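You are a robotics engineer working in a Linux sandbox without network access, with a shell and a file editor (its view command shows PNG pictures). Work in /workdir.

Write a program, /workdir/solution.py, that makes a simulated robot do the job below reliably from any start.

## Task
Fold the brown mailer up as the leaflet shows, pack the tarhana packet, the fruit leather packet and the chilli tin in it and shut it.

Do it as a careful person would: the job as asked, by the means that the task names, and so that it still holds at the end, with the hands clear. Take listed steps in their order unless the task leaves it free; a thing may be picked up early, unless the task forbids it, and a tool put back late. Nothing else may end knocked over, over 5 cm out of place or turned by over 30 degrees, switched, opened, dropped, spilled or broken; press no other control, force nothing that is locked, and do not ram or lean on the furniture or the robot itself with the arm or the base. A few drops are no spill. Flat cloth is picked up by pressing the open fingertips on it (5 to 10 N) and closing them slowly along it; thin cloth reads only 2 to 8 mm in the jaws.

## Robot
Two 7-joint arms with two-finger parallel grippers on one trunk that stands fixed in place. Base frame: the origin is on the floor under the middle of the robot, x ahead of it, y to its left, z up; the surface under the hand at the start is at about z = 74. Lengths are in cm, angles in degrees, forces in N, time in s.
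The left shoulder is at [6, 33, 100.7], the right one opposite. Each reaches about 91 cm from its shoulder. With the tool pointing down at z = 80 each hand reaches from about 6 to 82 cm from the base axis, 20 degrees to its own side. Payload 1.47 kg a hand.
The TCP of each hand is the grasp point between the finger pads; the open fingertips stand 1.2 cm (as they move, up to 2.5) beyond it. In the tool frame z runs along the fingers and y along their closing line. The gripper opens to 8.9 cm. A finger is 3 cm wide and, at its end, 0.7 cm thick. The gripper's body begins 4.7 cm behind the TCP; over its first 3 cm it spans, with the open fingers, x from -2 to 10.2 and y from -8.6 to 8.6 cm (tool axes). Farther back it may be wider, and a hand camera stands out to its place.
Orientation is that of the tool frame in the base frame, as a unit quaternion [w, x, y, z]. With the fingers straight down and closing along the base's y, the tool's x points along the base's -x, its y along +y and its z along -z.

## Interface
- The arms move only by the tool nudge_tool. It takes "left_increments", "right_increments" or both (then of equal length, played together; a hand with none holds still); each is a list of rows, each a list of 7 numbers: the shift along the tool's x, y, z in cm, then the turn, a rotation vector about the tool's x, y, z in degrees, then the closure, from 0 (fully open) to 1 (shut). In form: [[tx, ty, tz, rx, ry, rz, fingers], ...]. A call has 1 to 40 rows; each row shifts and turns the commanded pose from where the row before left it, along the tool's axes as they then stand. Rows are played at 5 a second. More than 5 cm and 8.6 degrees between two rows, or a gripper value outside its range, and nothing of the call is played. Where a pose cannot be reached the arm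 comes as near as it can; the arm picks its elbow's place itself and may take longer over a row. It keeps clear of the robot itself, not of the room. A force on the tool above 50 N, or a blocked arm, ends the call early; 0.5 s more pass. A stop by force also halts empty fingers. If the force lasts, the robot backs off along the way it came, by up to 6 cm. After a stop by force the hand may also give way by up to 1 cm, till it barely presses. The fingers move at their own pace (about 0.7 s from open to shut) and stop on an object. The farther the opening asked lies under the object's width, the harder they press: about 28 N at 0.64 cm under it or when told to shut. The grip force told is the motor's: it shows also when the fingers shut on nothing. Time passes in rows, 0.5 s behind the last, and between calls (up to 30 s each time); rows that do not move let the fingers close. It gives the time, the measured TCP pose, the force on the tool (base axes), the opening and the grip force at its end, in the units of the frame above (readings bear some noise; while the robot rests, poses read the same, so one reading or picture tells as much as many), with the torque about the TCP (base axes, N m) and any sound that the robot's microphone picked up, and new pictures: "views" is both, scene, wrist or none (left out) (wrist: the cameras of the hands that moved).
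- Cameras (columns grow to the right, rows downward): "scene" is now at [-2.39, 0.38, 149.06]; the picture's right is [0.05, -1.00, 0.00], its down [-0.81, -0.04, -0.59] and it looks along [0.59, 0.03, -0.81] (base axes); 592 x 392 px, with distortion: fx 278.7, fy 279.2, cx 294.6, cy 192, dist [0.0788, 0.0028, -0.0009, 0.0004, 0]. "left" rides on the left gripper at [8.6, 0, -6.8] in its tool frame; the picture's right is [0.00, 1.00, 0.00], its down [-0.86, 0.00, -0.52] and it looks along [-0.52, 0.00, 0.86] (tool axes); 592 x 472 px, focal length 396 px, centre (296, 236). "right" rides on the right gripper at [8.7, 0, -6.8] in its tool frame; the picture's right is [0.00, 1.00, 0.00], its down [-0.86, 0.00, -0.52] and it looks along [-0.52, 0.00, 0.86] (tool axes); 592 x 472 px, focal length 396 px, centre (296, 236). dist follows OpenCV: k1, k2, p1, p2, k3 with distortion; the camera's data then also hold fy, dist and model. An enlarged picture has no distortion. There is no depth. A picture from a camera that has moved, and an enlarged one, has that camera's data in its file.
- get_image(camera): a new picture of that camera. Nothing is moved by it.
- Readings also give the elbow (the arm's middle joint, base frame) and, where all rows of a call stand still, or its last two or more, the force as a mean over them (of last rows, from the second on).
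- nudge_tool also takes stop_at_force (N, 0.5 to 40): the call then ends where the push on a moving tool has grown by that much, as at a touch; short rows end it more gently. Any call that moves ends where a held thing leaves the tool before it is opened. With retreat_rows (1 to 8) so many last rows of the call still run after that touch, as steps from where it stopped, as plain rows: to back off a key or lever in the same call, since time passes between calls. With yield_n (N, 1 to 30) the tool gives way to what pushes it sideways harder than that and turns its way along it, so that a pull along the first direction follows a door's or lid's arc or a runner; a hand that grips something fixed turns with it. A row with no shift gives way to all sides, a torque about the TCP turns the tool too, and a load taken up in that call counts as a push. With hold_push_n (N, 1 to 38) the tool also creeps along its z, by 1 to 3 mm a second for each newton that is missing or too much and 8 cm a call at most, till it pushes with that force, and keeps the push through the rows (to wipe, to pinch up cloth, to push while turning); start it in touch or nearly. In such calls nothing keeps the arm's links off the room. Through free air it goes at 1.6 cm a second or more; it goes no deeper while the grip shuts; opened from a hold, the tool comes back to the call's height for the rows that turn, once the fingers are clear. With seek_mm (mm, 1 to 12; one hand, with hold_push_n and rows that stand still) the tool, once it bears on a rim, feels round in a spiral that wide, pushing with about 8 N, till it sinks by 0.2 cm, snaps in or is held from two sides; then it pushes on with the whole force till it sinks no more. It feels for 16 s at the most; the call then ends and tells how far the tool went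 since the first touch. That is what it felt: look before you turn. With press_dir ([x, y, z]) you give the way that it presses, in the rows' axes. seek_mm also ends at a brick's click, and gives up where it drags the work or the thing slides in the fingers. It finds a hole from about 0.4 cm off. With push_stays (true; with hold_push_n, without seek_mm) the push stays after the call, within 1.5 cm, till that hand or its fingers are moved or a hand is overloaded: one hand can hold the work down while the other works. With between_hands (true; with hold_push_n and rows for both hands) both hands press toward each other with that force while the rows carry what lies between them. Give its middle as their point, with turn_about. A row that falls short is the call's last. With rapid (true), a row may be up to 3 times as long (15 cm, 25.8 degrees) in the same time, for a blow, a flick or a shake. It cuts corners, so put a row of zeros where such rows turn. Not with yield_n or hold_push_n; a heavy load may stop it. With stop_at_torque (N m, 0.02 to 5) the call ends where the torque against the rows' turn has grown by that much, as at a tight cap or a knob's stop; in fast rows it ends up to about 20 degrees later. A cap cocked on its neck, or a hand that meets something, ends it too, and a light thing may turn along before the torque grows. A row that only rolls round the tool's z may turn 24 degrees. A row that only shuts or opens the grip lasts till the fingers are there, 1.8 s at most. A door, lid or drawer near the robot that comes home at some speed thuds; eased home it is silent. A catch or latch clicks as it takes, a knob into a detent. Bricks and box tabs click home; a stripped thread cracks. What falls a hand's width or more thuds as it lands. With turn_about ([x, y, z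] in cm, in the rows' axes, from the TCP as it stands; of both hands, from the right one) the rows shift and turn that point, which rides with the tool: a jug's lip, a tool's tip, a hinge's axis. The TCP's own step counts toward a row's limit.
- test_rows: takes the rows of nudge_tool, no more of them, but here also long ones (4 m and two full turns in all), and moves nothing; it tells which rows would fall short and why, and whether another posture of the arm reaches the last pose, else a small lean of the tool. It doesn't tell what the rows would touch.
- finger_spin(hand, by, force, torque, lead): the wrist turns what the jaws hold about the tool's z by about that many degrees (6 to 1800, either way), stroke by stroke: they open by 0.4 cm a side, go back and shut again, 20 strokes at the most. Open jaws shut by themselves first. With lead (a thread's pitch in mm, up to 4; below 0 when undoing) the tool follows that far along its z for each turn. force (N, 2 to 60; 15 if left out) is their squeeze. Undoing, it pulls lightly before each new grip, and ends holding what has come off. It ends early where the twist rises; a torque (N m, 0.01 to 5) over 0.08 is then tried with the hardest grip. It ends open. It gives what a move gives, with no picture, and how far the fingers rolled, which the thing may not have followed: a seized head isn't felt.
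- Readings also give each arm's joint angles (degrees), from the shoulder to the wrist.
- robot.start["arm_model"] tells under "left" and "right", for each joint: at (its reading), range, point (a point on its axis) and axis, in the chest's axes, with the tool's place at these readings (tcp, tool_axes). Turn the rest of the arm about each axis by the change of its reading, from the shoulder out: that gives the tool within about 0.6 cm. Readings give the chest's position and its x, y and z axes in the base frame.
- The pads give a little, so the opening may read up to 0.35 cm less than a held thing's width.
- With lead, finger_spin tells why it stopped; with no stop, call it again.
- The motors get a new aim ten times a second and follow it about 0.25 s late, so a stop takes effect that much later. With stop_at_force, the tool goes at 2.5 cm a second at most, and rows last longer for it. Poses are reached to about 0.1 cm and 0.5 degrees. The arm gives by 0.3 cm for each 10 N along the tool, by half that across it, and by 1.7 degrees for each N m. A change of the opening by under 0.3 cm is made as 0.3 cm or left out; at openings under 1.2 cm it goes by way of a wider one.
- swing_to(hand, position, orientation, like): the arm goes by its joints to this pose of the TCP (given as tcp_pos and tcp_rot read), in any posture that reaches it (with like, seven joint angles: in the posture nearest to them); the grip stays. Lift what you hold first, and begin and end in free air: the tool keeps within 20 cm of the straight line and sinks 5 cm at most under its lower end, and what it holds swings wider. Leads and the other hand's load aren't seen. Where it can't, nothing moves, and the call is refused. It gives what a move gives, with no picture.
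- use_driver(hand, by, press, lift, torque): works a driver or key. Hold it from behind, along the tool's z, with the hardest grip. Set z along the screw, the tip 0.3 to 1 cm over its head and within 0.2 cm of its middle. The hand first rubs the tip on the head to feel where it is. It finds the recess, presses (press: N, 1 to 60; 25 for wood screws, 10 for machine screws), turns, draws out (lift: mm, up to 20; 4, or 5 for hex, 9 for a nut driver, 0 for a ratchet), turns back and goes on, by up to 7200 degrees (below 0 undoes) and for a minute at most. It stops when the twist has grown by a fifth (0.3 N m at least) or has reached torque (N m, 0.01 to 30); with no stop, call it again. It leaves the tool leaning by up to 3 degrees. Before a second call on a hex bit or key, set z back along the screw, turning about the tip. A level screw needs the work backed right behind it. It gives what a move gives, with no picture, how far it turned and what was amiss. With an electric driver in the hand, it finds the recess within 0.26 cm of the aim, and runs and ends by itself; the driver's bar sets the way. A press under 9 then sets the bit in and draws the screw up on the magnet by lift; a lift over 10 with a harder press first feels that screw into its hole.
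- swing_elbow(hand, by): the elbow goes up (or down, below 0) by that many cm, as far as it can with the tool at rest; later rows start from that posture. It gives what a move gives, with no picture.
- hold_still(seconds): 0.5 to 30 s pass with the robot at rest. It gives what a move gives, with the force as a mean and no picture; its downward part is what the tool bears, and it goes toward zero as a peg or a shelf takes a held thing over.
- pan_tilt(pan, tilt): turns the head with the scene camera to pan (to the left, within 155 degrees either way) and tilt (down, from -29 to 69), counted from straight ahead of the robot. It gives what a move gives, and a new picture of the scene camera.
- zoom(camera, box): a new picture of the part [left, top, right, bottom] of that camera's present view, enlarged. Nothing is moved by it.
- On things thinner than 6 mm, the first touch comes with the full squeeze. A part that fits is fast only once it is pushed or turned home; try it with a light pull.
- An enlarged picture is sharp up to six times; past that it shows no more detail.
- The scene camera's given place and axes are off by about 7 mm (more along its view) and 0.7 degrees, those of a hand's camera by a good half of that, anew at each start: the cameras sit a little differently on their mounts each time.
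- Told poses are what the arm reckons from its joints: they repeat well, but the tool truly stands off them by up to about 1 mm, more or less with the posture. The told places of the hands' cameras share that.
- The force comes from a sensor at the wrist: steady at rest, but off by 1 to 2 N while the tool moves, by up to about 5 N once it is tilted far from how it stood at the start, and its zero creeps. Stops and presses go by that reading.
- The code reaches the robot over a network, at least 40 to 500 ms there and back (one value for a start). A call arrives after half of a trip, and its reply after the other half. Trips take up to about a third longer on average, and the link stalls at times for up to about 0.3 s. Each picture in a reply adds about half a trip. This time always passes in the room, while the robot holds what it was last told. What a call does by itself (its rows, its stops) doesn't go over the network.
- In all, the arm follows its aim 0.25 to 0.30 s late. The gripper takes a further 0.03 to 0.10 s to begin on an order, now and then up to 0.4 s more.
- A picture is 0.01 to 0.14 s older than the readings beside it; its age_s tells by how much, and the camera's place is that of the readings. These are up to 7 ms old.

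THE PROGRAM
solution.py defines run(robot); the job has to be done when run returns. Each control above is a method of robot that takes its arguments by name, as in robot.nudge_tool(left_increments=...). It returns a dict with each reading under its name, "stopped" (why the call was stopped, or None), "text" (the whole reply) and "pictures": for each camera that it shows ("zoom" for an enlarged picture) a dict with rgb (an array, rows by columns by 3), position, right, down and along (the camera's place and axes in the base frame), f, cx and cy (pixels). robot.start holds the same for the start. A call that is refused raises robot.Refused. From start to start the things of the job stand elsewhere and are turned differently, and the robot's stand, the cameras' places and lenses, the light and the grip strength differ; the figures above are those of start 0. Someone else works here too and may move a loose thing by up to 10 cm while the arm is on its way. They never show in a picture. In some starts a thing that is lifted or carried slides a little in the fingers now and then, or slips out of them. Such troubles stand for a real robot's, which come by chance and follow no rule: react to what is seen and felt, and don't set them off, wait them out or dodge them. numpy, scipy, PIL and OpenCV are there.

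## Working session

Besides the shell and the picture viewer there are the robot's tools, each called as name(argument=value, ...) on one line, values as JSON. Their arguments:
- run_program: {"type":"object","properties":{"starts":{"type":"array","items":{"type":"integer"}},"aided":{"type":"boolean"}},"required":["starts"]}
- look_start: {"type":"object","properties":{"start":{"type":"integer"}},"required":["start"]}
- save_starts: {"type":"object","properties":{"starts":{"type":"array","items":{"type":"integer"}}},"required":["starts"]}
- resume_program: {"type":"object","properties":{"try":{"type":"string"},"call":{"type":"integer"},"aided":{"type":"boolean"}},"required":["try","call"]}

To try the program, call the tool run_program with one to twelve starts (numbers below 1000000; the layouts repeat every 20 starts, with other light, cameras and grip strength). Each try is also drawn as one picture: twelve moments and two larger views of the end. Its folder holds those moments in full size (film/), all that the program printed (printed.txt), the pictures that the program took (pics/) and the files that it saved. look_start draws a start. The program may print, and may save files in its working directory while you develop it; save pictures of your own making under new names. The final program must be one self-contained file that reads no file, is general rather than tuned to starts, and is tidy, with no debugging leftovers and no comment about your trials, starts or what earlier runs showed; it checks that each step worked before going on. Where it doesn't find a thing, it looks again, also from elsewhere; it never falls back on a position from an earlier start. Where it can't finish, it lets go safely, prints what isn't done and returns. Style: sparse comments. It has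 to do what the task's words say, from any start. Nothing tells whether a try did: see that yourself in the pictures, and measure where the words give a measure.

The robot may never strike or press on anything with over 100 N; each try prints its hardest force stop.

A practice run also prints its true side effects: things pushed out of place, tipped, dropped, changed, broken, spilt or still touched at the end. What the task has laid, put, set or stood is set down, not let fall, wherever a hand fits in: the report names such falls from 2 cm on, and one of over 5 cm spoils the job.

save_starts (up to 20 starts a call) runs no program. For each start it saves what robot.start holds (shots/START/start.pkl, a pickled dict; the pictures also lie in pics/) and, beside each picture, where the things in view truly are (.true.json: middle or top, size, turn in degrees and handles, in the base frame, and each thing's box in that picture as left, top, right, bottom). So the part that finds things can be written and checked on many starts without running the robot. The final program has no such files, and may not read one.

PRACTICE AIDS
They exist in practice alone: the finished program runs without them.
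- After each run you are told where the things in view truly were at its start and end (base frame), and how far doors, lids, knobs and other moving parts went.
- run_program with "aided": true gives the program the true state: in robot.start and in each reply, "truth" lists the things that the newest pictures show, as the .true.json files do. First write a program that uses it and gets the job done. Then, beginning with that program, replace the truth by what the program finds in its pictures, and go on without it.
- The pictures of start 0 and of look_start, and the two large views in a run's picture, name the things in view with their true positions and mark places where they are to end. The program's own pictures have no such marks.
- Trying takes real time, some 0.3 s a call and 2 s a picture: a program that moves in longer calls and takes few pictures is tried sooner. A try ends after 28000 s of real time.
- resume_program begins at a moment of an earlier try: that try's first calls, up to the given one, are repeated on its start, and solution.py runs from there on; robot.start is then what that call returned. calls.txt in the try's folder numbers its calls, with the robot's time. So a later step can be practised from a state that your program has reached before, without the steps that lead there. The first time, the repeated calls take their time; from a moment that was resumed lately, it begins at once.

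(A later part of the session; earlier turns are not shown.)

run_program(starts=[611,612,613,614,615,616,617,618,619,620,623,630])

```text
start 611: the program ran to its end; ended at 1042 s after 527 calls; force stops 0; side effects: none; picture: runs/088_start611/film.png
truly, at the start (base frame, cm): brown mailer middle [66.7, 9.8, 74.1], turned 65.0 degrees; tarhana packet middle [62.8, 37.6, 75.4], turned -150.0 degrees; brown mailer inside top [66.3, 9.9, 74.3], turned 65.0 degrees; fruit leather packet middle [83.4, 41.2, 75.0], turned 130.0 degrees; chilli tin middle [77.0, -17.3, 75.5], turned 127.0 degrees; brown mailer left inner wall middle [58.9, -6.7, 74.1], turned to 0.0 degrees (shut 90.0, open 0.0); brown mailer left wall top middle [60.2, -3.9, 74.1], turned to 0.0 degrees (shut 90.0, open 0.0); brown mailer left back ear middle [53.7, 3.0, 74.1], turned to 0.0 degrees (shut 90.0, open 0.0); brown mailer left outer wall middle [61.5, -1.2, 74.1], turned to 0.0 degrees (shut 90.0, open 0.0); brown mailer tuck flap middle [43.2, 20.9, 74.1], turned to -0.0 degrees (shut 90.0, open 0.0); brown mailer right lid wing middle [55.0, 26.6, 74.1], turned to 0.0 degrees (shut 90.0, open 0.0); brown mailer left lid wing middle [46.2, 8.2, 74.1], turned to 0.0 degrees (shut 90.0, open 0.0); brown mailer lid middle [50.8, 17.3, 74.1], turned to -0.0 degrees (shut 90.0, open 0.0); brown mailer left front ear middle [69.6, -4.6, 74.1], turned to -0.0 degrees (shut 90.0, open 0.0); brown mailer right back ear middle [63.8, 24.1, 74.1], turned to 0.0 degrees (shut 90.0, open 0.0); brown mailer back wall middle [58.6, 13.6, 74.1], turned to -0.0 degrees (shut 90.0, open 0.0)
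truly, at the end (base frame, cm): brown mailer middle [55.2, -0.1, 74.1], turned -95.0 degrees; fruit leather packet middle [56.3, 1.7, 78.1], turned -5.0 degrees; brown mailer right wall top middle [54.4, -9.1, 79.7], turned to 87.6 degrees (shut 90.0, open 0.0); brown mailer right outer wall middle [54.4, -9.5, 76.9], turned to 89.5 degrees (shut 90.0, open 0.0); brown mailer right lid wing middle [54.4, -8.3, 77.4], turned to 90.8 degrees (shut 90.0, open 0.0); brown mailer right inner wall middle [54.4, -8.7, 77.0], turned to 91.6 degrees (shut 90.0, open 0.0); brown mailer right front ear middle [50.9, -8.8, 76.8], turned to 89.5 degrees (shut 90.0, open 0.0); brown mailer left wall top middle [56.0, 8.8, 79.7], turned to 87.4 degrees (shut 90.0, open 0.0); brown mailer lid middle [55.2, -0.1, 79.4], turned to 90.9 degrees (shut 90.0, open 0.0); brown mailer left front ear middle [52.6, 9.1, 76.8], turned to 89.5 degrees (shut 90.0, open 0.0); brown mailer left outer wall middle [56.0, 9.2, 76.9], turned to 89.5 degrees (shut 90.0, open 0.0); brown mailer left lid wing middle [55.9, 8.0, 77.4], turned to 90.6 degrees (shut 90.0, open 0.0); brown mailer left inner wall middle [56.0, 8.5, 77.0], turned to 91.8 degrees (shut 90.0, open 0.0); brown mailer back wall middle [61.3, -0.7, 76.9], turned to 91.2 degrees (shut 90.0, open 0.0); brown mailer tuck flap middle [49.3, 0.4, 76.8], turned to 88.6 degrees (shut 90.0, open 0.0); brown mailer front wall middle [49.0, 0.4, 76.9], turned to 89.2 degrees (shut 90.0, open 0.0)
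truly, parts that move: brown mailer left inner wall turns from 90 (shut) to 0 (open) degrees: 0 at the start, 0 to 109.3 on the way, 91.8 at the end; brown mailer left wall top turns from 90 (shut) to 0 (open) degrees: 0 at the start, 0 to 98.4 on the way, 87.4 at the end; brown mailer left back ear turns from 90 (shut) to 0 (open) degrees: 0 at the start, -78.8 to 148.1 on the way, 89.5 at the end; brown mailer left outer wall turns from 90 (shut) to 0 (open) degrees: 0 at the start, -0.1 to 90.5 on the way, 89.5 at the end; brown mailer tuck flap turns from 90 (shut) to 0 (open) degrees: -0 at the start, -0.6 to 108.3 on the way, 88.6 at the end; brown mailer right lid wing turns from 90 (shut) to 0 (open) degrees: 0 at the start, 0 to 155.9 on the way, 90.8 at the end; brown mailer left lid wing turns from 90 (shut) to 0 (open) degrees: 0 at the start, -0.1 to 155.8 on the way, 90.6 at the end; brown mailer lid turns from 90 (shut) to 0 (open) degrees: -0 at the start, -37.5 to 90.9 on the way, 90.9 at the end
The mailer is folded, packed and shut.

start 612: the program ran to its end; ended at 951 s after 480 calls; force stops 0; side effects: none; picture: runs/088_start612/film.png
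truly, at the start (base frame, cm): brown mailer middle [56.4, -12.8, 74.1], turned -153.0 degrees; tarhana packet middle [69.7, 14.5, 75.4], turned -177.0 degrees; brown mailer inside top [56.5, -13.2, 74.3], turned -153.0 degrees; fruit leather packet middle [52.9, 24.4, 75.0], turned -66.0 degrees; chilli tin middle [49.7, -45.9, 75.5], turned -147.0 degrees; brown mailer front wall middle [52.3, -4.9, 74.1], turned to 0.0 degrees (shut 90.0, open 0.0); brown mailer right lid wing middle [55.5, -33.3, 74.1], turned to 0.0 degrees (shut 90.0, open 0.0); brown mailer right back ear middle [50.0, -26.0, 74.1], turned to 0.0 degrees (shut 90.0, open 0.0); brown mailer left front ear middle [62.7, 0.4, 74.1], turned to -0.0 degrees (shut 90.0, open 0.0); brown mailer right front ear middle [41.9, -10.4, 74.1], turned to -0.0 degrees (shut 90.0, open 0.0); brown mailer right inner wall middle [40.2, -21.2, 74.1], turned to 0.0 degrees (shut 90.0, open 0.0); brown mailer right wall top middle [42.9, -19.8, 74.1], turned to 0.0 degrees (shut 90.0, open 0.0); brown mailer right outer wall middle [45.6, -18.4, 74.1], turned to 0.0 degrees (shut 90.0, open 0.0); brown mailer lid middle [64.5, -28.5, 74.1], turned to -0.0 degrees (shut 90.0, open 0.0); brown mailer back wall middle [60.5, -20.7, 74.1], turned to -0.0 degrees (shut 90.0, open 0.0); brown mailer tuck flap middle [68.3, -35.9, 74.1], turned to -0.0 degrees (shut 90.0, open 0.0)
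truly, at the end (base frame, cm): brown mailer middle [46.0, 0.1, 74.1], turned -90.0 degrees; fruit leather packet middle [46.7, 2.4, 78.1], turned -180.0 degrees; brown mailer right wall top middle [46.0, -9.0, 79.7], turned to 81.5 degrees (shut 90.0, open 0.0); brown mailer right outer wall middle [46.0, -9.3, 76.9], turned to 89.6 degrees (shut 90.0, open 0.0); brown mailer right lid wing middle [46.0, -8.1, 77.4], turned to 92.0 degrees (shut 90.0, open 0.0); brown mailer right inner wall middle [46.0, -8.6, 77.0], turned to 97.6 degrees (shut 90.0, open 0.0); brown mailer right front ear middle [42.6, -9.0, 76.8], turned to 89.5 degrees (shut 90.0, open 0.0); brown mailer left wall top middle [46.0, 9.1, 79.7], turned to 89.4 degrees (shut 90.0, open 0.0); brown mailer lid middle [46.1, 0.1, 79.4], turned to 90.9 degrees (shut 90.0, open 0.0); brown mailer left outer wall middle [46.0, 9.4, 76.9], turned to 89.5 degrees (shut 90.0, open 0.0); brown mailer left front ear middle [42.6, 9.1, 76.8], turned to 89.5 degrees (shut 90.0, open 0.0); brown mailer left lid wing middle [46.0, 8.3, 77.4], turned to 90.3 degrees (shut 90.0, open 0.0); brown mailer left inner wall middle [46.0, 8.7, 77.0], turned to 89.8 degrees (shut 90.0, open 0.0); brown mailer back wall middle [52.1, 0.1, 76.9], turned to 91.2 degrees (shut 90.0, open 0.0); brown mailer tuck flap middle [40.1, 0.1, 76.8], turned to 88.6 degrees (shut 90.0, open 0.0); brown mailer front wall middle [39.8, 0.1, 76.9], turned to 89.2 degrees (shut 90.0, open 0.0)
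truly, parts that move: brown mailer front wall turns from 90 (shut) to 0 (open) degrees: 0 at the start, 0 to 136.8 on the way, 89.2 at the end; brown mailer right lid wing turns from 90 (shut) to 0 (open) degrees: 0 at the start, 0 to 158.2 on the way, 92 at the end; brown mailer right back ear turns from 90 (shut) to 0 (open) degrees: 0 at the start, -65.7 to 149.9 on the way, 89.5 at the end; brown mailer left front ear turns from 90 (shut) to 0 (open) degrees: -0 at the start, -4.7 to 153.1 on the way, 89.5 at the end; brown mailer right front ear turns from 90 (shut) to 0 (open) degrees: -0 at the start, -4.7 to 153.8 on the way, 89.5 at the end; brown mailer right inner wall turns from 90 (shut) to 0 (open) degrees: 0 at the start, 0 to 109.3 on the way, 97.6 at the end; brown mailer right wall top turns from 90 (shut) to 0 (open) degrees: 0 at the start, 0 to 98.5 on the way, 81.5 at the end; brown mailer right outer wall turns from 90 (shut) to 0 (open) degrees: 0 at the start, 0 to 90.4 on the way, 89.6 at the end
Trouble: the tarhana packet slipped out of the fingers
The mailer is folded, packed and shut.

start 613: the program ran to its end; ended at 970 s after 435 calls; force stops 0; side effects: none; picture: runs/088_start613/film.png
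truly, at the start (base frame, cm): brown mailer middle [43.0, 0.0, 74.1], turned -96.0 degrees; tarhana packet middle [67.3, 30.7, 75.4], turned 168.0 degrees; brown mailer inside top [43.4, 0.0, 74.3], turned -96.0 degrees; fruit leather packet middle [69.2, 19.2, 75.0], turned 148.0 degrees; chilli tin middle [49.0, -33.4, 75.5], turned -129.0 degrees; brown mailer right wall top middle [41.5, -15.1, 74.1], turned to 0.0 degrees (shut 90.0, open 0.0); brown mailer right inner wall middle [41.2, -18.1, 74.1], turned to 0.0 degrees (shut 90.0, open 0.0); brown mailer right outer wall middle [41.8, -12.0, 74.1], turned to 0.0 degrees (shut 90.0, open 0.0); brown mailer right back ear middle [50.6, -12.5, 74.1], turned to 0.0 degrees (shut 90.0, open 0.0); brown mailer right front ear middle [33.1, -10.7, 74.1], turned to -0.0 degrees (shut 90.0, open 0.0); brown mailer right lid wing middle [59.7, -11.9, 74.1], turned to 0.0 degrees (shut 90.0, open 0.0); brown mailer back wall middle [51.9, -0.8, 74.1], turned to -0.0 degrees (shut 90.0, open 0.0); brown mailer front wall middle [34.2, 0.9, 74.1], turned to 0.0 degrees (shut 90.0, open 0.0); brown mailer lid middle [60.6, -1.7, 74.1], turned to -0.0 degrees (shut 90.0, open 0.0); brown mailer left outer wall middle [44.2, 12.1, 74.1], turned to 0.0 degrees (shut 90.0, open 0.0); brown mailer left back ear middle [52.9, 10.8, 74.1], turned to 0.0 degrees (shut 90.0, open 0.0)
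truly, at the end (base frame, cm): brown mailer middle [43.2, 0.2, 74.1], turned -94.0 degrees; fruit leather packet middle [44.4, 2.4, 78.1], turned -4.0 degrees; brown mailer right wall top middle [42.5, -8.8, 79.7], turned to 88.1 degrees (shut 90.0, open 0.0); brown mailer right outer wall middle [42.5, -9.1, 76.9], turned to 89.5 degrees (shut 90.0, open 0.0); brown mailer right lid wing middle [42.5, -7.9, 77.4], turned to 92.6 degrees (shut 90.0, open 0.0); brown mailer right inner wall middle [42.5, -8.4, 77.0], turned to 91.2 degrees (shut 90.0, open 0.0); brown mailer right front ear middle [39.0, -8.5, 76.8], turned to 89.5 degrees (shut 90.0, open 0.0); brown mailer left wall top middle [43.8, 9.2, 79.7], turned to 90.1 degrees (shut 90.0, open 0.0); brown mailer lid middle [43.2, 0.2, 79.4], turned to 90.9 degrees (shut 90.0, open 0.0); brown mailer left front ear middle [40.4, 9.4, 76.8], turned to 89.5 degrees (shut 90.0, open 0.0); brown mailer left outer wall middle [43.9, 9.5, 76.9], turned to 89.5 degrees (shut 90.0, open 0.0); brown mailer left lid wing middle [43.7, 8.3, 77.4], turned to 91.2 degrees (shut 90.0, open 0.0); brown mailer left inner wall middle [43.8, 8.8, 76.9], turned to 89.1 degrees (shut 90.0, open 0.0); brown mailer back wall middle [49.2, -0.3, 76.9], turned to 91.2 degrees (shut 90.0, open 0.0); brown mailer tuck flap middle [37.3, 0.6, 76.8], turned to 88.6 degrees (shut 90.0, open 0.0); brown mailer front wall middle [37.0, 0.7, 76.9], turned to 89.2 degrees (shut 90.0, open 0.0)
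truly, parts that move: brown mailer right wall top turns from 90 (shut) to 0 (open) degrees: 0 at the start, 0 to 98.7 on the way, 88.1 at the end; brown mailer right inner wall turns from 90 (shut) to 0 (open) degrees: 0 at the start, 0 to 109 on the way, 91.2 at the end; brown mailer right outer wall turns from 90 (shut) to 0 (open) degrees: 0 at the start, 0 to 90.4 on the way, 89.5 at the end; brown mailer right back ear turns from 90 (shut) to 0 (open) degrees: 0 at the start, -65.2 to 151.6 on the way, 89.5 at the end; brown mailer right front ear turns from 90 (shut) to 0 (open) degrees: -0 at the start, -13.2 to 152.3 on the way, 89.5 at the end; brown mailer right lid wing turns from 90 (shut) to 0 (open) degrees: 0 at the start, 0 to 158.4 on the way, 92.6 at the end; brown mailer back wall turns from 90 (shut) to 0 (open) degrees: -0 at the start, -0 to 158.2 on the way, 91.2 at the end; brown mailer front wall turns from 90 (shut) to 0 (open) degrees: 0 at the start, 0 to 140.9 on the way, 89.2 at the end
The mailer is folded, packed and shut.

start 614: the program ran to its end; ended at 1084 s after 482 calls; force stops 0; side effects: none; picture: runs/088_start614/film.png
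truly, at the start (base frame, cm): brown mailer middle [60.4, 1.2, 74.1], turned 161.0 degrees; tarhana packet middle [55.1, 24.9, 75.4], turned 122.0 degrees; brown mailer inside top [60.3, 0.8, 74.3], turned 161.0 degrees; fruit leather packet middle [68.7, 33.1, 75.0], turned -47.0 degrees; chilli tin middle [59.9, -37.8, 75.5], turned 49.0 degrees; brown mailer right lid wing middle [45.0, -12.4, 74.1], turned to 0.0 degrees (shut 90.0, open 0.0); brown mailer right back ear middle [46.5, -3.3, 74.1], turned to 0.0 degrees (shut 90.0, open 0.0); brown mailer lid middle [54.7, -15.5, 74.1], turned to -0.0 degrees (shut 90.0, open 0.0); brown mailer tuck flap middle [52.0, -23.4, 74.1], turned to -0.0 degrees (shut 90.0, open 0.0); brown mailer back wall middle [57.5, -7.2, 74.1], turned to -0.0 degrees (shut 90.0, open 0.0); brown mailer right outer wall middle [49.0, 5.1, 74.1], turned to 0.0 degrees (shut 90.0, open 0.0); brown mailer right wall top middle [46.0, 6.1, 74.1], turned to 0.0 degrees (shut 90.0, open 0.0); brown mailer right inner wall middle [43.2, 7.1, 74.1], turned to 0.0 degrees (shut 90.0, open 0.0); brown mailer left lid wing middle [64.4, -19.0, 74.1], turned to 0.0 degrees (shut 90.0, open 0.0); brown mailer right front ear middle [52.1, 13.3, 74.1], turned to -0.0 degrees (shut 90.0, open 0.0); brown mailer left back ear middle [68.7, -10.9, 74.1], turned to 0.0 degrees (shut 90.0, open 0.0)
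truly, at the end (base frame, cm): brown mailer middle [46.0, 0.0, 74.1], turned -90.0 degrees; fruit leather packet middle [46.6, 2.2, 78.1], turned -179.0 degrees; brown mailer right wall top middle [46.1, -9.1, 79.7], turned to 88.4 degrees (shut 90.0, open 0.0); brown mailer right outer wall middle [46.1, -9.4, 76.9], turned to 89.5 degrees (shut 90.0, open 0.0); brown mailer right lid wing middle [46.0, -8.2, 77.4], turned to 89.8 degrees (shut 90.0, open 0.0); brown mailer right inner wall middle [46.1, -8.7, 77.0], turned to 90.9 degrees (shut 90.0, open 0.0); brown mailer right front ear middle [42.6, -9.1, 76.8], turned to 89.5 degrees (shut 90.0, open 0.0); brown mailer left wall top middle [45.9, 9.0, 79.7], turned to 88.1 degrees (shut 90.0, open 0.0); brown mailer lid middle [46.0, 0.0, 79.4], turned to 91.0 degrees (shut 90.0, open 0.0); brown mailer left outer wall middle [45.9, 9.3, 76.9], turned to 89.5 degrees (shut 90.0, open 0.0); brown mailer left front ear middle [42.5, 9.0, 76.8], turned to 89.5 degrees (shut 90.0, open 0.0); brown mailer left lid wing middle [45.9, 8.1, 77.4], turned to 92.6 degrees (shut 90.0, open 0.0); brown mailer left inner wall middle [45.9, 8.6, 77.0], turned to 91.1 degrees (shut 90.0, open 0.0); brown mailer back wall middle [52.1, 0.0, 76.9], turned to 91.2 degrees (shut 90.0, open 0.0); brown mailer tuck flap middle [40.1, -0.1, 76.8], turned to 88.6 degrees (shut 90.0, open 0.0); brown mailer front wall middle [39.8, -0.1, 76.9], turned to 89.2 degrees (shut 90.0, open 0.0)
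truly, parts that move: brown mailer right lid wing turns from 90 (shut) to 0 (open) degrees: 0 at the start, 0 to 155.1 on the way, 89.8 at the end; brown mailer right back ear turns from 90 (shut) to 0 (open) degrees: 0 at the start, -67.6 to 151.4 on the way, 89.5 at the end; brown mailer lid turns from 90 (shut) to 0 (open) degrees: -0 at the start, -37.7 to 91 on the way, 91 at the end; brown mailer tuck flap turns from 90 (shut) to 0 (open) degrees: -0 at the start, -0.7 to 107.9 on the way, 88.6 at the end; brown mailer back wall turns from 90 (shut) to 0 (open) degrees: -0 at the start, -0 to 159 on the way, 91.2 at the end; brown mailer right outer wall turns from 90 (shut) to 0 (open) degrees: 0 at the start, 0 to 90.4 on the way, 89.5 at the end; brown mailer right wall top turns from 90 (shut) to 0 (open) degrees: 0 at the start, 0 to 99.3 on the way, 88.4 at the end; brown mailer right inner wall turns from 90 (shut) to 0 (open) degrees: 0 at the start, 0 to 109.5 on the way, 90.9 at the end
The mailer is folded, packed and shut.

start 615: the program ran to its end; ended at 1091 s after 497 calls; force stops 0; side effects: none; picture: runs/088_start615/film.png
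truly, at the start (base frame, cm): brown mailer middle [70.0, 8.2, 74.1], turned 113.0 degrees; tarhana packet middle [70.6, 31.7, 75.4], turned 161.0 degrees; brown mailer inside top [69.7, 8.0, 74.3], turned 113.0 degrees; fruit leather packet middle [52.2, 22.5, 75.0], turned 52.0 degrees; chilli tin middle [61.2, -33.7, 75.5], turned -119.0 degrees; brown mailer tuck flap middle [46.0, -1.8, 74.1], turned to -0.0 degrees (shut 90.0, open 0.0); brown mailer right inner wall middle [63.0, 25.0, 74.1], turned to 0.0 degrees (shut 90.0, open 0.0); brown mailer left lid wing middle [57.6, -8.1, 74.1], turned to 0.0 degrees (shut 90.0, open 0.0); brown mailer right wall top middle [64.2, 22.2, 74.1], turned to 0.0 degrees (shut 90.0, open 0.0); brown mailer right back ear middle [57.4, 15.6, 74.1], turned to 0.0 degrees (shut 90.0, open 0.0); brown mailer lid middle [53.8, 1.4, 74.1], turned to -0.0 degrees (shut 90.0, open 0.0); brown mailer right outer wall middle [65.4, 19.4, 74.1], turned to 0.0 degrees (shut 90.0, open 0.0); brown mailer right lid wing middle [49.7, 10.7, 74.1], turned to 0.0 degrees (shut 90.0, open 0.0); brown mailer left back ear middle [66.5, -6.0, 74.1], turned to 0.0 degrees (shut 90.0, open 0.0); brown mailer right front ear middle [73.6, 22.4, 74.1], turned to -0.0 degrees (shut 90.0, open 0.0); brown mailer back wall middle [61.8, 4.7, 74.1], turned to -0.0 degrees (shut 90.0, open 0.0)
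truly, at the end (base frame, cm): brown mailer middle [46.1, 0.4, 74.1], turned -91.0 degrees; fruit leather packet middle [47.0, 2.7, 78.1], turned 179.0 degrees; brown mailer right wall top middle [45.9, -8.7, 79.7], turned to 89.0 degrees (shut 90.0, open 0.0); brown mailer right outer wall middle [45.8, -9.0, 76.9], turned to 89.5 degrees (shut 90.0, open 0.0); brown mailer right lid wing middle [45.8, -7.8, 77.4], turned to 92.2 degrees (shut 90.0, open 0.0); brown mailer right inner wall middle [45.9, -8.3, 77.0], turned to 90.3 degrees (shut 90.0, open 0.0); brown mailer right front ear middle [42.4, -8.6, 76.8], turned to 89.5 degrees (shut 90.0, open 0.0); brown mailer left wall top middle [46.3, 9.4, 79.7], turned to 89.9 degrees (shut 90.0, open 0.0); brown mailer lid middle [46.1, 0.4, 79.4], turned to 90.9 degrees (shut 90.0, open 0.0); brown mailer left outer wall middle [46.3, 9.7, 76.9], turned to 89.5 degrees (shut 90.0, open 0.0); brown mailer left front ear middle [42.8, 9.5, 76.8], turned to 89.5 degrees (shut 90.0, open 0.0); brown mailer left lid wing middle [46.2, 8.5, 77.4], turned to 90.8 degrees (shut 90.0, open 0.0); brown mailer left inner wall middle [46.3, 9.0, 76.9], turned to 89.4 degrees (shut 90.0, open 0.0); brown mailer back wall middle [52.2, 0.2, 76.9], turned to 91.2 degrees (shut 90.0, open 0.0); brown mailer tuck flap middle [40.2, 0.5, 76.8], turned to 88.6 degrees (shut 90.0, open 0.0); brown mailer front wall middle [39.9, 0.5, 76.9], turned to 89.2 degrees (shut 90.0, open 0.0)
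truly, parts that move: brown mailer tuck flap turns from 90 (shut) to 0 (open) degrees: -0 at the start, -1.3 to 107.9 on the way, 88.6 at the end; brown mailer right inner wall turns from 90 (shut) to 0 (open) degrees: 0 at the start, 0 to 109.3 on the way, 90.3 at the end; brown mailer left lid wing turns from 90 (shut) to 0 (open) degrees: 0 at the start, -0.4 to 155.5 on the way, 90.8 at the end; brown mailer right wall top turns from 90 (shut) to 0 (open) degrees: 0 at the start, 0 to 98.6 on the way, 89 at the end; brown mailer right back ear turns from 90 (shut) to 0 (open) degrees: 0 at the start, -65.7 to 154.5 on the way, 89.5 at the end; brown mailer lid turns from 90 (shut) to 0 (open) degrees: -0 at the start, -37.2 to 90.9 on the way, 90.9 at the end; brown mailer right outer wall turns from 90 (shut) to 0 (open) degrees: 0 at the start, 0 to 90.4 on the way, 89.5 at the end; brown mailer right lid wing turns from 90 (shut) to 0 (open) degrees: 0 at the start, 0 to 158.3 on the way, 92.2 at the end
Trouble: the tarhana packet slipped out of the fingers
The mailer is folded, packed and shut.

start 616: the program ran to its end; ended at 1064 s after 497 calls; force stops 0; side effects: none; picture: runs/088_start616/film.png
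truly, at the start (base frame, cm): brown mailer middle [63.0, -11.8, 74.1], turned 59.0 degrees; tarhana packet middle [51.4, 18.2, 75.4], turned 99.0 degrees; brown mailer inside top [62.6, -11.6, 74.3], turned 59.0 degrees; fruit leather packet middle [68.6, 22.6, 75.0], turned 139.0 degrees; chilli tin middle [64.0, -38.2, 75.5], turned -82.0 degrees; brown mailer left back ear middle [49.5, -17.4, 74.1], turned to 0.0 degrees (shut 90.0, open 0.0); brown mailer left lid wing middle [42.5, -11.5, 74.1], turned to 0.0 degrees (shut 90.0, open 0.0); brown mailer left inner wall middle [53.7, -27.5, 74.1], turned to 0.0 degrees (shut 90.0, open 0.0); brown mailer left wall top middle [55.3, -24.9, 74.1], turned to 0.0 degrees (shut 90.0, open 0.0); brown mailer left outer wall middle [56.8, -22.2, 74.1], turned to 0.0 degrees (shut 90.0, open 0.0); brown mailer tuck flap middle [40.6, 1.5, 74.1], turned to -0.0 degrees (shut 90.0, open 0.0); brown mailer lid middle [47.8, -2.8, 74.1], turned to -0.0 degrees (shut 90.0, open 0.0); brown mailer back wall middle [55.3, -7.2, 74.1], turned to -0.0 degrees (shut 90.0, open 0.0); brown mailer right lid wing middle [52.9, 6.1, 74.1], turned to 0.0 degrees (shut 90.0, open 0.0); brown mailer left front ear middle [64.6, -26.3, 74.1], turned to -0.0 degrees (shut 90.0, open 0.0); brown mailer right back ear middle [61.4, 2.8, 74.1], turned to 0.0 degrees (shut 90.0, open 0.0)
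truly, at the end (base frame, cm): brown mailer middle [50.3, 0.1, 74.1], turned -90.0 degrees; fruit leather packet middle [51.3, 2.4, 78.1], turned 0.0 degrees; brown mailer right wall top middle [50.3, -8.9, 79.7], turned to 87.0 degrees (shut 90.0, open 0.0); brown mailer right outer wall middle [50.3, -9.2, 76.9], turned to 89.5 degrees (shut 90.0, open 0.0); brown mailer right lid wing middle [50.2, -8.1, 77.4], turned to 89.9 degrees (shut 90.0, open 0.0); brown mailer right inner wall middle [50.3, -8.5, 77.0], turned to 92.2 degrees (shut 90.0, open 0.0); brown mailer right front ear middle [46.8, -8.9, 76.8], turned to 89.5 degrees (shut 90.0, open 0.0); brown mailer left wall top middle [50.4, 9.1, 79.7], turned to 85.3 degrees (shut 90.0, open 0.0); brown mailer lid middle [50.4, 0.1, 79.4], turned to 90.9 degrees (shut 90.0, open 0.0); brown mailer left outer wall middle [50.4, 9.5, 76.9], turned to 89.5 degrees (shut 90.0, open 0.0); brown mailer left front ear middle [47.0, 9.1, 76.8], turned to 89.5 degrees (shut 90.0, open 0.0); brown mailer left lid wing middle [50.4, 8.2, 77.4], turned to 92.6 degrees (shut 90.0, open 0.0); brown mailer left inner wall middle [50.4, 8.7, 77.0], turned to 94.0 degrees (shut 90.0, open 0.0); brown mailer back wall middle [56.4, 0.1, 76.9], turned to 91.3 degrees (shut 90.0, open 0.0); brown mailer tuck flap middle [44.5, 0.2, 76.8], turned to 88.6 degrees (shut 90.0, open 0.0); brown mailer front wall middle [44.2, 0.2, 76.9], turned to 89.2 degrees (shut 90.0, open 0.0)
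truly, parts that move: brown mailer left back ear turns from 90 (shut) to 0 (open) degrees: 0 at the start, -64.8 to 148.6 on the way, 89.5 at the end; brown mailer left lid wing turns from 90 (shut) to 0 (open) degrees: 0 at the start, -0.1 to 158.4 on the way, 92.6 at the end; brown mailer left inner wall turns from 90 (shut) to 0 (open) degrees: 0 at the start, 0 to 109.3 on the way, 94 at the end; brown mailer left wall top turns from 90 (shut) to 0 (open) degrees: 0 at the start, 0 to 98.4 on the way, 85.3 at the end; brown mailer left outer wall turns from 90 (shut) to 0 (open) degrees: 0 at the start, -0.1 to 90.5 on the way, 89.5 at the end; brown mailer tuck flap turns from 90 (shut) to 0 (open) degrees: -0 at the start, -1 to 108.1 on the way, 88.6 at the end; brown mailer lid turns from 90 (shut) to 0 (open) degrees: -0 at the start, -37.1 to 90.9 on the way, 90.9 at the end; brown mailer back wall turns from 90 (shut) to 0 (open) degrees: -0 at the start, -0 to 158.1 on the way, 91.3 at the end
The mailer is folded, packed and shut.

start 617: the program ran to its end; ended at 910 s after 425 calls; force stops 0; side effects: none; picture: runs/088_start617/film.png
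truly, at the start (base frame, cm): brown mailer middle [48.2, -0.2, 74.1], turned -83.0 degrees; tarhana packet middle [72.9, 29.4, 75.4], turned 54.0 degrees; brown mailer inside top [48.6, -0.2, 74.3], turned -83.0 degrees; fruit leather packet middle [57.0, 27.2, 75.0], turned -46.0 degrees; chilli tin middle [43.9, -41.4, 75.5], turned -164.0 degrees; brown mailer left inner wall middle [45.9, 17.9, 74.1], turned to 0.0 degrees (shut 90.0, open 0.0); brown mailer left wall top middle [46.3, 14.9, 74.1], turned to 0.0 degrees (shut 90.0, open 0.0); brown mailer right front ear middle [41.0, -12.9, 74.1], turned to -0.0 degrees (shut 90.0, open 0.0); brown mailer right wall top middle [50.1, -15.3, 74.1], turned to 0.0 degrees (shut 90.0, open 0.0); brown mailer right outer wall middle [49.7, -12.2, 74.1], turned to 0.0 degrees (shut 90.0, open 0.0); brown mailer left outer wall middle [46.7, 11.8, 74.1], turned to 0.0 degrees (shut 90.0, open 0.0); brown mailer right inner wall middle [50.5, -18.3, 74.1], turned to 0.0 degrees (shut 90.0, open 0.0); brown mailer left back ear middle [55.5, 12.5, 74.1], turned to 0.0 degrees (shut 90.0, open 0.0); brown mailer left front ear middle [38.0, 10.3, 74.1], turned to -0.0 degrees (shut 90.0, open 0.0); brown mailer front wall middle [39.4, -1.3, 74.1], turned to 0.0 degrees (shut 90.0, open 0.0); brown mailer right back ear middle [58.4, -10.7, 74.1], turned to 0.0 degrees (shut 90.0, open 0.0)
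truly, at the end (base frame, cm): brown mailer middle [43.6, 0.1, 74.1], turned -91.0 degrees; fruit leather packet middle [44.2, 2.3, 78.1], turned 179.0 degrees; brown mailer right wall top middle [43.5, -8.9, 79.7], turned to 87.7 degrees (shut 90.0, open 0.0); brown mailer right outer wall middle [43.5, -9.3, 76.9], turned to 89.5 degrees (shut 90.0, open 0.0); brown mailer right lid wing middle [43.5, -8.0, 77.4], turned to 93.2 degrees (shut 90.0, open 0.0); brown mailer right inner wall middle [43.5, -8.5, 77.0], turned to 91.5 degrees (shut 90.0, open 0.0); brown mailer right front ear middle [40.0, -8.9, 76.8], turned to 89.5 degrees (shut 90.0, open 0.0); brown mailer left wall top middle [43.7, 9.1, 79.7], turned to 88.9 degrees (shut 90.0, open 0.0); brown mailer lid middle [43.7, 0.1, 79.4], turned to 90.9 degrees (shut 90.0, open 0.0); brown mailer left outer wall middle [43.7, 9.4, 76.9], turned to 89.5 degrees (shut 90.0, open 0.0); brown mailer left front ear middle [40.3, 9.1, 76.8], turned to 89.5 degrees (shut 90.0, open 0.0); brown mailer left lid wing middle [43.7, 8.3, 77.4], turned to 90.9 degrees (shut 90.0, open 0.0); brown mailer left inner wall middle [43.7, 8.7, 77.0], turned to 90.4 degrees (shut 90.0, open 0.0); brown mailer back wall middle [49.7, 0.0, 76.9], turned to 91.2 degrees (shut 90.0, open 0.0); brown mailer tuck flap middle [37.7, 0.2, 76.8], turned to 88.6 degrees (shut 90.0, open 0.0); brown mailer front wall middle [37.4, 0.2, 76.9], turned to 89.2 degrees (shut 90.0, open 0.0)
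truly, parts that move: brown mailer left inner wall turns from 90 (shut) to 0 (open) degrees: 0 at the start, 0 to 107.6 on the way, 90.4 at the end; brown mailer left wall top turns from 90 (shut) to 0 (open) degrees: 0 at the start, 0 to 98.8 on the way, 88.9 at the end; brown mailer right front ear turns from 90 (shut) to 0 (open) degrees: -0 at the start, -11.9 to 152.6 on the way, 89.5 at the end; brown mailer right wall top turns from 90 (shut) to 0 (open) degrees: 0 at the start, 0 to 98.7 on the way, 87.7 at the end; brown mailer right outer wall turns from 90 (shut) to 0 (open) degrees: 0 at the start, 0 to 90.4 on the way, 89.5 at the end; brown mailer left outer wall turns from 90 (shut) to 0 (open) degrees: 0 at the start, -0.1 to 90.5 on the way, 89.5 at the end; brown mailer right inner wall turns from 90 (shut) to 0 (open) degrees: 0 at the start, 0 to 109.3 on the way, 91.5 at the end; brown mailer left back ear turns from 90 (shut) to 0 (open) degrees: 0 at the start, -63.1 to 147.4 on the way, 89.5 at the end
The mailer is folded, packed and shut.

start 618: the program ran to its end; ended at 1044 s after 505 calls; force stops 0; side effects: none; picture: runs/088_start618/film.png
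truly, at the start (base frame, cm): brown mailer middle [51.5, -13.1, 74.1], turned -105.0 degrees; tarhana packet middle [62.7, 30.6, 75.4], turned -21.0 degrees; brown mailer inside top [51.9, -13.2, 74.3], turned -105.0 degrees; fruit leather packet middle [68.8, 8.5, 75.0], turned 23.0 degrees; chilli tin middle [64.9, -38.6, 75.5], turned 152.0 degrees; brown mailer right front ear middle [40.0, -22.2, 74.1], turned to -0.0 degrees (shut 90.0, open 0.0); brown mailer right wall top middle [47.6, -27.8, 74.1], turned to 0.0 degrees (shut 90.0, open 0.0); brown mailer right outer wall middle [48.4, -24.8, 74.1], turned to 0.0 degrees (shut 90.0, open 0.0); brown mailer right inner wall middle [46.9, -30.7, 74.1], turned to 0.0 degrees (shut 90.0, open 0.0); brown mailer front wall middle [42.9, -10.8, 74.1], turned to 0.0 degrees (shut 90.0, open 0.0); brown mailer left inner wall middle [56.2, 4.5, 74.1], turned to 0.0 degrees (shut 90.0, open 0.0); brown mailer left front ear middle [46.0, 0.5, 74.1], turned to -0.0 degrees (shut 90.0, open 0.0); brown mailer left wall top middle [55.4, 1.6, 74.1], turned to 0.0 degrees (shut 90.0, open 0.0); brown mailer right back ear middle [57.0, -26.7, 74.1], turned to 0.0 degrees (shut 90.0, open 0.0); brown mailer left outer wall middle [54.6, -1.4, 74.1], turned to 0.0 degrees (shut 90.0, open 0.0); brown mailer back wall middle [60.1, -15.4, 74.1], turned to -0.0 degrees (shut 90.0, open 0.0)
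truly, at the end (base frame, cm): brown mailer middle [46.1, 0.1, 74.1], turned -91.0 degrees; fruit leather packet middle [46.8, 2.3, 78.1], turned -1.0 degrees; brown mailer right wall top middle [45.9, -8.9, 79.7], turned to 87.5 degrees (shut 90.0, open 0.0); brown mailer right outer wall middle [45.9, -9.3, 76.9], turned to 89.5 degrees (shut 90.0, open 0.0); brown mailer right lid wing middle [45.9, -8.0, 77.4], turned to 92.2 degrees (shut 90.0, open 0.0); brown mailer right inner wall middle [45.9, -8.6, 77.0], turned to 91.7 degrees (shut 90.0, open 0.0); brown mailer right front ear middle [42.4, -8.9, 76.8], turned to 89.5 degrees (shut 90.0, open 0.0); brown mailer left wall top middle [46.2, 9.1, 79.7], turned to 87.4 degrees (shut 90.0, open 0.0); brown mailer lid middle [46.1, 0.1, 79.4], turned to 90.9 degrees (shut 90.0, open 0.0); brown mailer left outer wall middle [46.2, 9.4, 76.9], turned to 89.5 degrees (shut 90.0, open 0.0); brown mailer left front ear middle [42.7, 9.1, 76.8], turned to 89.5 degrees (shut 90.0, open 0.0); brown mailer left lid wing middle [46.1, 8.2, 77.4], turned to 90.9 degrees (shut 90.0, open 0.0); brown mailer left inner wall middle [46.2, 8.7, 77.0], turned to 91.8 degrees (shut 90.0, open 0.0); brown mailer back wall middle [52.1, 0.0, 76.9], turned to 91.3 degrees (shut 90.0, open 0.0); brown mailer tuck flap middle [40.2, 0.2, 76.8], turned to 88.6 degrees (shut 90.0, open 0.0); brown mailer front wall middle [39.9, 0.2, 76.9], turned to 89.1 degrees (shut 90.0, open 0.0)
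truly, parts that move: brown mailer right front ear turns from 90 (shut) to 0 (open) degrees: -0 at the start, -6.8 to 151.8 on the way, 89.5 at the end; brown mailer right wall top turns from 90 (shut) to 0 (open) degrees: 0 at the start, 0 to 98.7 on the way, 87.5 at the end; brown mailer right outer wall turns from 90 (shut) to 0 (open) degrees: 0 at the start, 0 to 90.4 on the way, 89.5 at the end; brown mailer right inner wall turns from 90 (shut) to 0 (open) degrees: 0 at the start, 0 to 109 on the way, 91.7 at the end; brown mailer front wall turns from 90 (shut) to 0 (open) degrees: 0 at the start, 0 to 137.9 on the way, 89.1 at the end; brown mailer left inner wall turns from 90 (shut) to 0 (open) degrees: 0 at the start, 0 to 108.9 on the way, 91.8 at the end; brown mailer left front ear turns from 90 (shut) to 0 (open) degrees: -0 at the start, -6.8 to 151.9 on the way, 89.5 at the end; brown mailer left wall top turns from 90 (shut) to 0 (open) degrees: 0 at the start, 0 to 99.4 on the way, 87.4 at the end
Trouble: the chilli tin slipped out of the fingers
Trouble: the fruit leather packet slipped out of the fingers
Trouble: the fruit leather packet slipped out of the fingers
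The mailer is folded, packed and shut.

start 619: the program ran to its end; ended at 926 s after 473 calls; force stops 0; side effects: none; picture: runs/088_start619/film.png
truly, at the start (base frame, cm): brown mailer middle [53.3, 0.2, 74.1], turned 34.0 degrees; tarhana packet middle [59.9, 32.0, 75.4], turned -116.0 degrees; brown mailer inside top [53.1, 0.6, 74.3], turned 34.0 degrees; fruit leather packet middle [77.6, 25.7, 75.0], turned -45.0 degrees; chilli tin middle [56.9, -26.4, 75.5], turned -65.0 degrees; brown mailer left front ear middle [48.6, -13.6, 74.1], turned to -0.0 degrees (shut 90.0, open 0.0); brown mailer left wall top middle [40.8, -8.4, 74.1], turned to 0.0 degrees (shut 90.0, open 0.0); brown mailer left inner wall middle [38.3, -10.1, 74.1], turned to 0.0 degrees (shut 90.0, open 0.0); brown mailer left outer wall middle [43.3, -6.6, 74.1], turned to 0.0 degrees (shut 90.0, open 0.0); brown mailer left back ear middle [38.7, 0.8, 74.1], turned to 0.0 degrees (shut 90.0, open 0.0); brown mailer front wall middle [58.3, -7.1, 74.1], turned to 0.0 degrees (shut 90.0, open 0.0); brown mailer back wall middle [48.3, 7.6, 74.1], turned to -0.0 degrees (shut 90.0, open 0.0); brown mailer left lid wing middle [34.8, 9.1, 74.1], turned to 0.0 degrees (shut 90.0, open 0.0); brown mailer right front ear middle [67.9, -0.4, 74.1], turned to -0.0 degrees (shut 90.0, open 0.0); brown mailer right outer wall middle [63.3, 7.1, 74.1], turned to 0.0 degrees (shut 90.0, open 0.0); brown mailer lid middle [43.3, 14.8, 74.1], turned to -0.0 degrees (shut 90.0, open 0.0)
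truly, at the end (base frame, cm): brown mailer middle [45.8, 0.8, 74.1], turned -94.0 degrees; fruit leather packet middle [46.5, 2.7, 78.1], turned 175.0 degrees; brown mailer right wall top middle [45.1, -8.2, 79.7], turned to 87.7 degrees (shut 90.0, open 0.0); brown mailer right outer wall middle [45.1, -8.5, 76.9], turned to 89.5 degrees (shut 90.0, open 0.0); brown mailer right lid wing middle [45.1, -7.4, 77.4], turned to 89.2 degrees (shut 90.0, open 0.0); brown mailer right inner wall middle [45.1, -7.8, 77.0], turned to 91.6 degrees (shut 90.0, open 0.0); brown mailer right front ear middle [41.6, -7.9, 76.8], turned to 89.5 degrees (shut 90.0, open 0.0); brown mailer left wall top middle [46.5, 9.8, 79.6], turned to 93.1 degrees (shut 90.0, open 0.0); brown mailer lid middle [45.8, 0.8, 79.4], turned to 91.0 degrees (shut 90.0, open 0.0); brown mailer left front ear middle [43.0, 10.0, 76.8], turned to 89.5 degrees (shut 90.0, open 0.0); brown mailer left outer wall middle [46.5, 10.1, 76.9], turned to 89.5 degrees (shut 90.0, open 0.0); brown mailer left lid wing middle [46.3, 8.9, 77.4], turned to 91.4 degrees (shut 90.0, open 0.0); brown mailer left inner wall middle [46.4, 9.4, 76.9], turned to 86.2 degrees (shut 90.0, open 0.0); brown mailer back wall middle [51.9, 0.3, 76.9], turned to 91.2 degrees (shut 90.0, open 0.0); brown mailer tuck flap middle [39.9, 1.2, 76.8], turned to 88.6 degrees (shut 90.0, open 0.0); brown mailer front wall middle [39.6, 1.3, 76.9], turned to 89.2 degrees (shut 90.0, open 0.0)
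truly, parts that move: brown mailer left front ear turns from 90 (shut) to 0 (open) degrees: -0 at the start, -9.2 to 151.6 on the way, 89.5 at the end; brown mailer left wall top turns from 90 (shut) to 0 (open) degrees: 0 at the start, 0 to 99.4 on the way, 93.1 at the end; brown mailer left inner wall turns from 90 (shut) to 0 (open) degrees: 0 at the start, 0 to 107.5 on the way, 86.2 at the end; brown mailer left outer wall turns from 90 (shut) to 0 (open) degrees: 0 at the start, -0.6 to 90.5 on the way, 89.5 at the end; brown mailer left back ear turns from 90 (shut) to 0 (open) degrees: 0 at the start, -66.1 to 149.7 on the way, 89.5 at the end; brown mailer front wall turns from 90 (shut) to 0 (open) degrees: 0 at the start, 0 to 139 on the way, 89.2 at the end; brown mailer back wall turns from 90 (shut) to 0 (open) degrees: -0 at the start, -0 to 158.5 on the way, 91.2 at the end; brown mailer left lid wing turns from 90 (shut) to 0 (open) degrees: 0 at the start, 0 to 157.6 on the way, 91.4 at the end
The mailer is folded, packed and shut.

start 620: the program ran to its end; ended at 970 s after 492 calls; force stops 0; side effects: none; picture: runs/088_start620/film.png
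truly, at the start (base frame, cm): brown mailer middle [53.0, 5.2, 74.1], turned -136.0 degrees; tarhana packet middle [58.4, 33.3, 75.4], turned -119.0 degrees; brown mailer inside top [53.3, 4.9, 74.3], turned -136.0 degrees; fruit leather packet middle [46.6, 35.0, 75.0], turned 70.0 degrees; chilli tin middle [54.5, -32.4, 75.5], turned 66.0 degrees; brown mailer right back ear middle [50.5, -9.3, 74.1], turned to 0.0 degrees (shut 90.0, open 0.0); brown mailer right wall top middle [42.0, -5.3, 74.1], turned to 0.0 degrees (shut 90.0, open 0.0); brown mailer right inner wall middle [39.8, -7.4, 74.1], turned to 0.0 degrees (shut 90.0, open 0.0); brown mailer right outer wall middle [44.2, -3.2, 74.1], turned to 0.0 degrees (shut 90.0, open 0.0); brown mailer right lid wing middle [57.9, -14.8, 74.1], turned to 0.0 degrees (shut 90.0, open 0.0); brown mailer left front ear middle [55.4, 19.6, 74.1], turned to -0.0 degrees (shut 90.0, open 0.0); brown mailer back wall middle [59.1, -1.3, 74.1], turned to -0.0 degrees (shut 90.0, open 0.0); brown mailer left inner wall middle [66.2, 17.7, 74.1], turned to 0.0 degrees (shut 90.0, open 0.0); brown mailer right front ear middle [38.5, 3.5, 74.1], turned to -0.0 degrees (shut 90.0, open 0.0); brown mailer left wall top middle [64.0, 15.6, 74.1], turned to 0.0 degrees (shut 90.0, open 0.0); brown mailer lid middle [65.2, -7.6, 74.1], turned to -0.0 degrees (shut 90.0, open 0.0)
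truly, at the end (base frame, cm): brown mailer middle [42.9, 0.2, 74.1], turned -93.0 degrees; fruit leather packet middle [43.7, 2.5, 78.1], turned 177.0 degrees; brown mailer right wall top middle [42.4, -8.8, 79.7], turned to 86.6 degrees (shut 90.0, open 0.0); brown mailer right outer wall middle [42.3, -9.1, 76.9], turned to 89.5 degrees (shut 90.0, open 0.0); brown mailer right lid wing middle [42.4, -7.9, 77.4], turned to 91.4 degrees (shut 90.0, open 0.0); brown mailer right inner wall middle [42.4, -8.4, 77.0], turned to 92.6 degrees (shut 90.0, open 0.0); brown mailer right front ear middle [38.9, -8.6, 76.8], turned to 89.5 degrees (shut 90.0, open 0.0); brown mailer left wall top middle [43.4, 9.2, 79.7], turned to 88.9 degrees (shut 90.0, open 0.0); brown mailer lid middle [42.9, 0.2, 79.4], turned to 91.0 degrees (shut 90.0, open 0.0); brown mailer left outer wall middle [43.4, 9.6, 76.9], turned to 89.5 degrees (shut 90.0, open 0.0); brown mailer left front ear middle [39.9, 9.4, 76.8], turned to 89.5 degrees (shut 90.0, open 0.0); brown mailer left lid wing middle [43.3, 8.3, 77.4], turned to 92.2 degrees (shut 90.0, open 0.0); brown mailer left inner wall middle [43.3, 8.8, 77.0], turned to 90.3 degrees (shut 90.0, open 0.0); brown mailer back wall middle [48.9, -0.1, 76.9], turned to 91.2 degrees (shut 90.0, open 0.0); brown mailer tuck flap middle [37.0, 0.5, 76.8], turned to 88.6 degrees (shut 90.0, open 0.0); brown mailer front wall middle [36.7, 0.6, 76.9], turned to 89.2 degrees (shut 90.0, open 0.0)
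truly, parts that move: brown mailer right back ear turns from 90 (shut) to 0 (open) degrees: 0 at the start, -62.2 to 151.5 on the way, 89.5 at the end; brown mailer right wall top turns from 90 (shut) to 0 (open) degrees: 0 at the start, 0 to 99.2 on the way, 86.6 at the end; brown mailer right inner wall turns from 90 (shut) to 0 (open) degrees: 0 at the start, 0 to 109.3 on the way, 92.6 at the end; brown mailer right outer wall turns from 90 (shut) to 0 (open) degrees: 0 at the start, 0 to 90.4 on the way, 89.5 at the end; brown mailer right lid wing turns from 90 (shut) to 0 (open) degrees: 0 at the start, 0 to 158 on the way, 91.4 at the end; brown mailer left front ear turns from 90 (shut) to 0 (open) degrees: -0 at the start, -9.6 to 152.5 on the way, 89.5 at the end; brown mailer back wall turns from 90 (shut) to 0 (open) degrees: -0 at the start, -0 to 157.3 on the way, 91.2 at the end; brown mailer left inner wall turns from 90 (shut) to 0 (open) degrees: 0 at the start, 0 to 109.4 on the way, 90.3 at the end
Trouble: the chilli tin slipped out of the fingers
Trouble: the tarhana packet slipped out of the fingers
The mailer is folded, packed and shut.

start 623: the program ran to its end; ended at 1053 s after 498 calls; force stops 0; side effects: none; picture: runs/088_start623/film.png
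truly, at the start (base frame, cm): brown mailer middle [43.7, 10.5, 74.1], turned -91.0 degrees; tarhana packet middle [72.2, 21.3, 75.4], turned -19.0 degrees; brown mailer inside top [44.1, 10.5, 74.3], turned -91.0 degrees; fruit leather packet middle [65.0, 40.7, 75.0], turned 21.0 degrees; chilli tin middle [40.7, -18.9, 75.5], turned 109.0 degrees; brown mailer right inner wall middle [43.5, -7.7, 74.1], turned to 0.0 degrees (shut 90.0, open 0.0); brown mailer right wall top middle [43.5, -4.6, 74.1], turned to 0.0 degrees (shut 90.0, open 0.0); brown mailer right outer wall middle [43.6, -1.6, 74.1], turned to 0.0 degrees (shut 90.0, open 0.0); brown mailer right back ear middle [52.3, -1.3, 74.1], turned to 0.0 degrees (shut 90.0, open 0.0); brown mailer left inner wall middle [43.9, 28.8, 74.1], turned to 0.0 degrees (shut 90.0, open 0.0); brown mailer right front ear middle [34.8, -1.1, 74.1], turned to -0.0 degrees (shut 90.0, open 0.0); brown mailer left wall top middle [43.9, 25.7, 74.1], turned to 0.0 degrees (shut 90.0, open 0.0); brown mailer right lid wing middle [61.4, 0.1, 74.1], turned to 0.0 degrees (shut 90.0, open 0.0); brown mailer left outer wall middle [43.8, 22.6, 74.1], turned to 0.0 degrees (shut 90.0, open 0.0); brown mailer left back ear middle [52.6, 22.2, 74.1], turned to 0.0 degrees (shut 90.0, open 0.0); brown mailer back wall middle [52.6, 10.5, 74.1], turned to -0.0 degrees (shut 90.0, open 0.0)
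truly, at the end (base frame, cm): brown mailer middle [42.9, -0.3, 74.1], turned -94.0 degrees; fruit leather packet middle [44.2, 1.9, 78.1], turned 176.0 degrees; brown mailer right wall top middle [42.2, -9.3, 79.7], turned to 85.8 degrees (shut 90.0, open 0.0); brown mailer right outer wall middle [42.2, -9.6, 76.9], turned to 89.5 degrees (shut 90.0, open 0.0); brown mailer right lid wing middle [42.3, -8.3, 77.4], turned to 93.0 degrees (shut 90.0, open 0.0); brown mailer right inner wall middle [42.3, -8.9, 77.0], turned to 93.4 degrees (shut 90.0, open 0.0); brown mailer right front ear middle [38.8, -9.0, 76.8], turned to 89.5 degrees (shut 90.0, open 0.0); brown mailer left wall top middle [43.6, 8.7, 79.7], turned to 90.3 degrees (shut 90.0, open 0.0); brown mailer lid middle [42.9, -0.3, 79.4], turned to 90.9 degrees (shut 90.0, open 0.0); brown mailer left front ear middle [40.1, 9.0, 76.8], turned to 89.5 degrees (shut 90.0, open 0.0); brown mailer left outer wall middle [43.6, 9.1, 76.9], turned to 89.5 degrees (shut 90.0, open 0.0); brown mailer left lid wing middle [43.5, 7.8, 77.4], turned to 92.8 degrees (shut 90.0, open 0.0); brown mailer left inner wall middle [43.6, 8.4, 76.9], turned to 89.0 degrees (shut 90.0, open 0.0); brown mailer back wall middle [49.0, -0.7, 76.9], turned to 91.2 degrees (shut 90.0, open 0.0); brown mailer tuck flap middle [37.0, 0.2, 76.8], turned to 88.6 degrees (shut 90.0, open 0.0); brown mailer front wall middle [36.7, 0.2, 76.9], turned to 89.2 degrees (shut 90.0, open 0.0)
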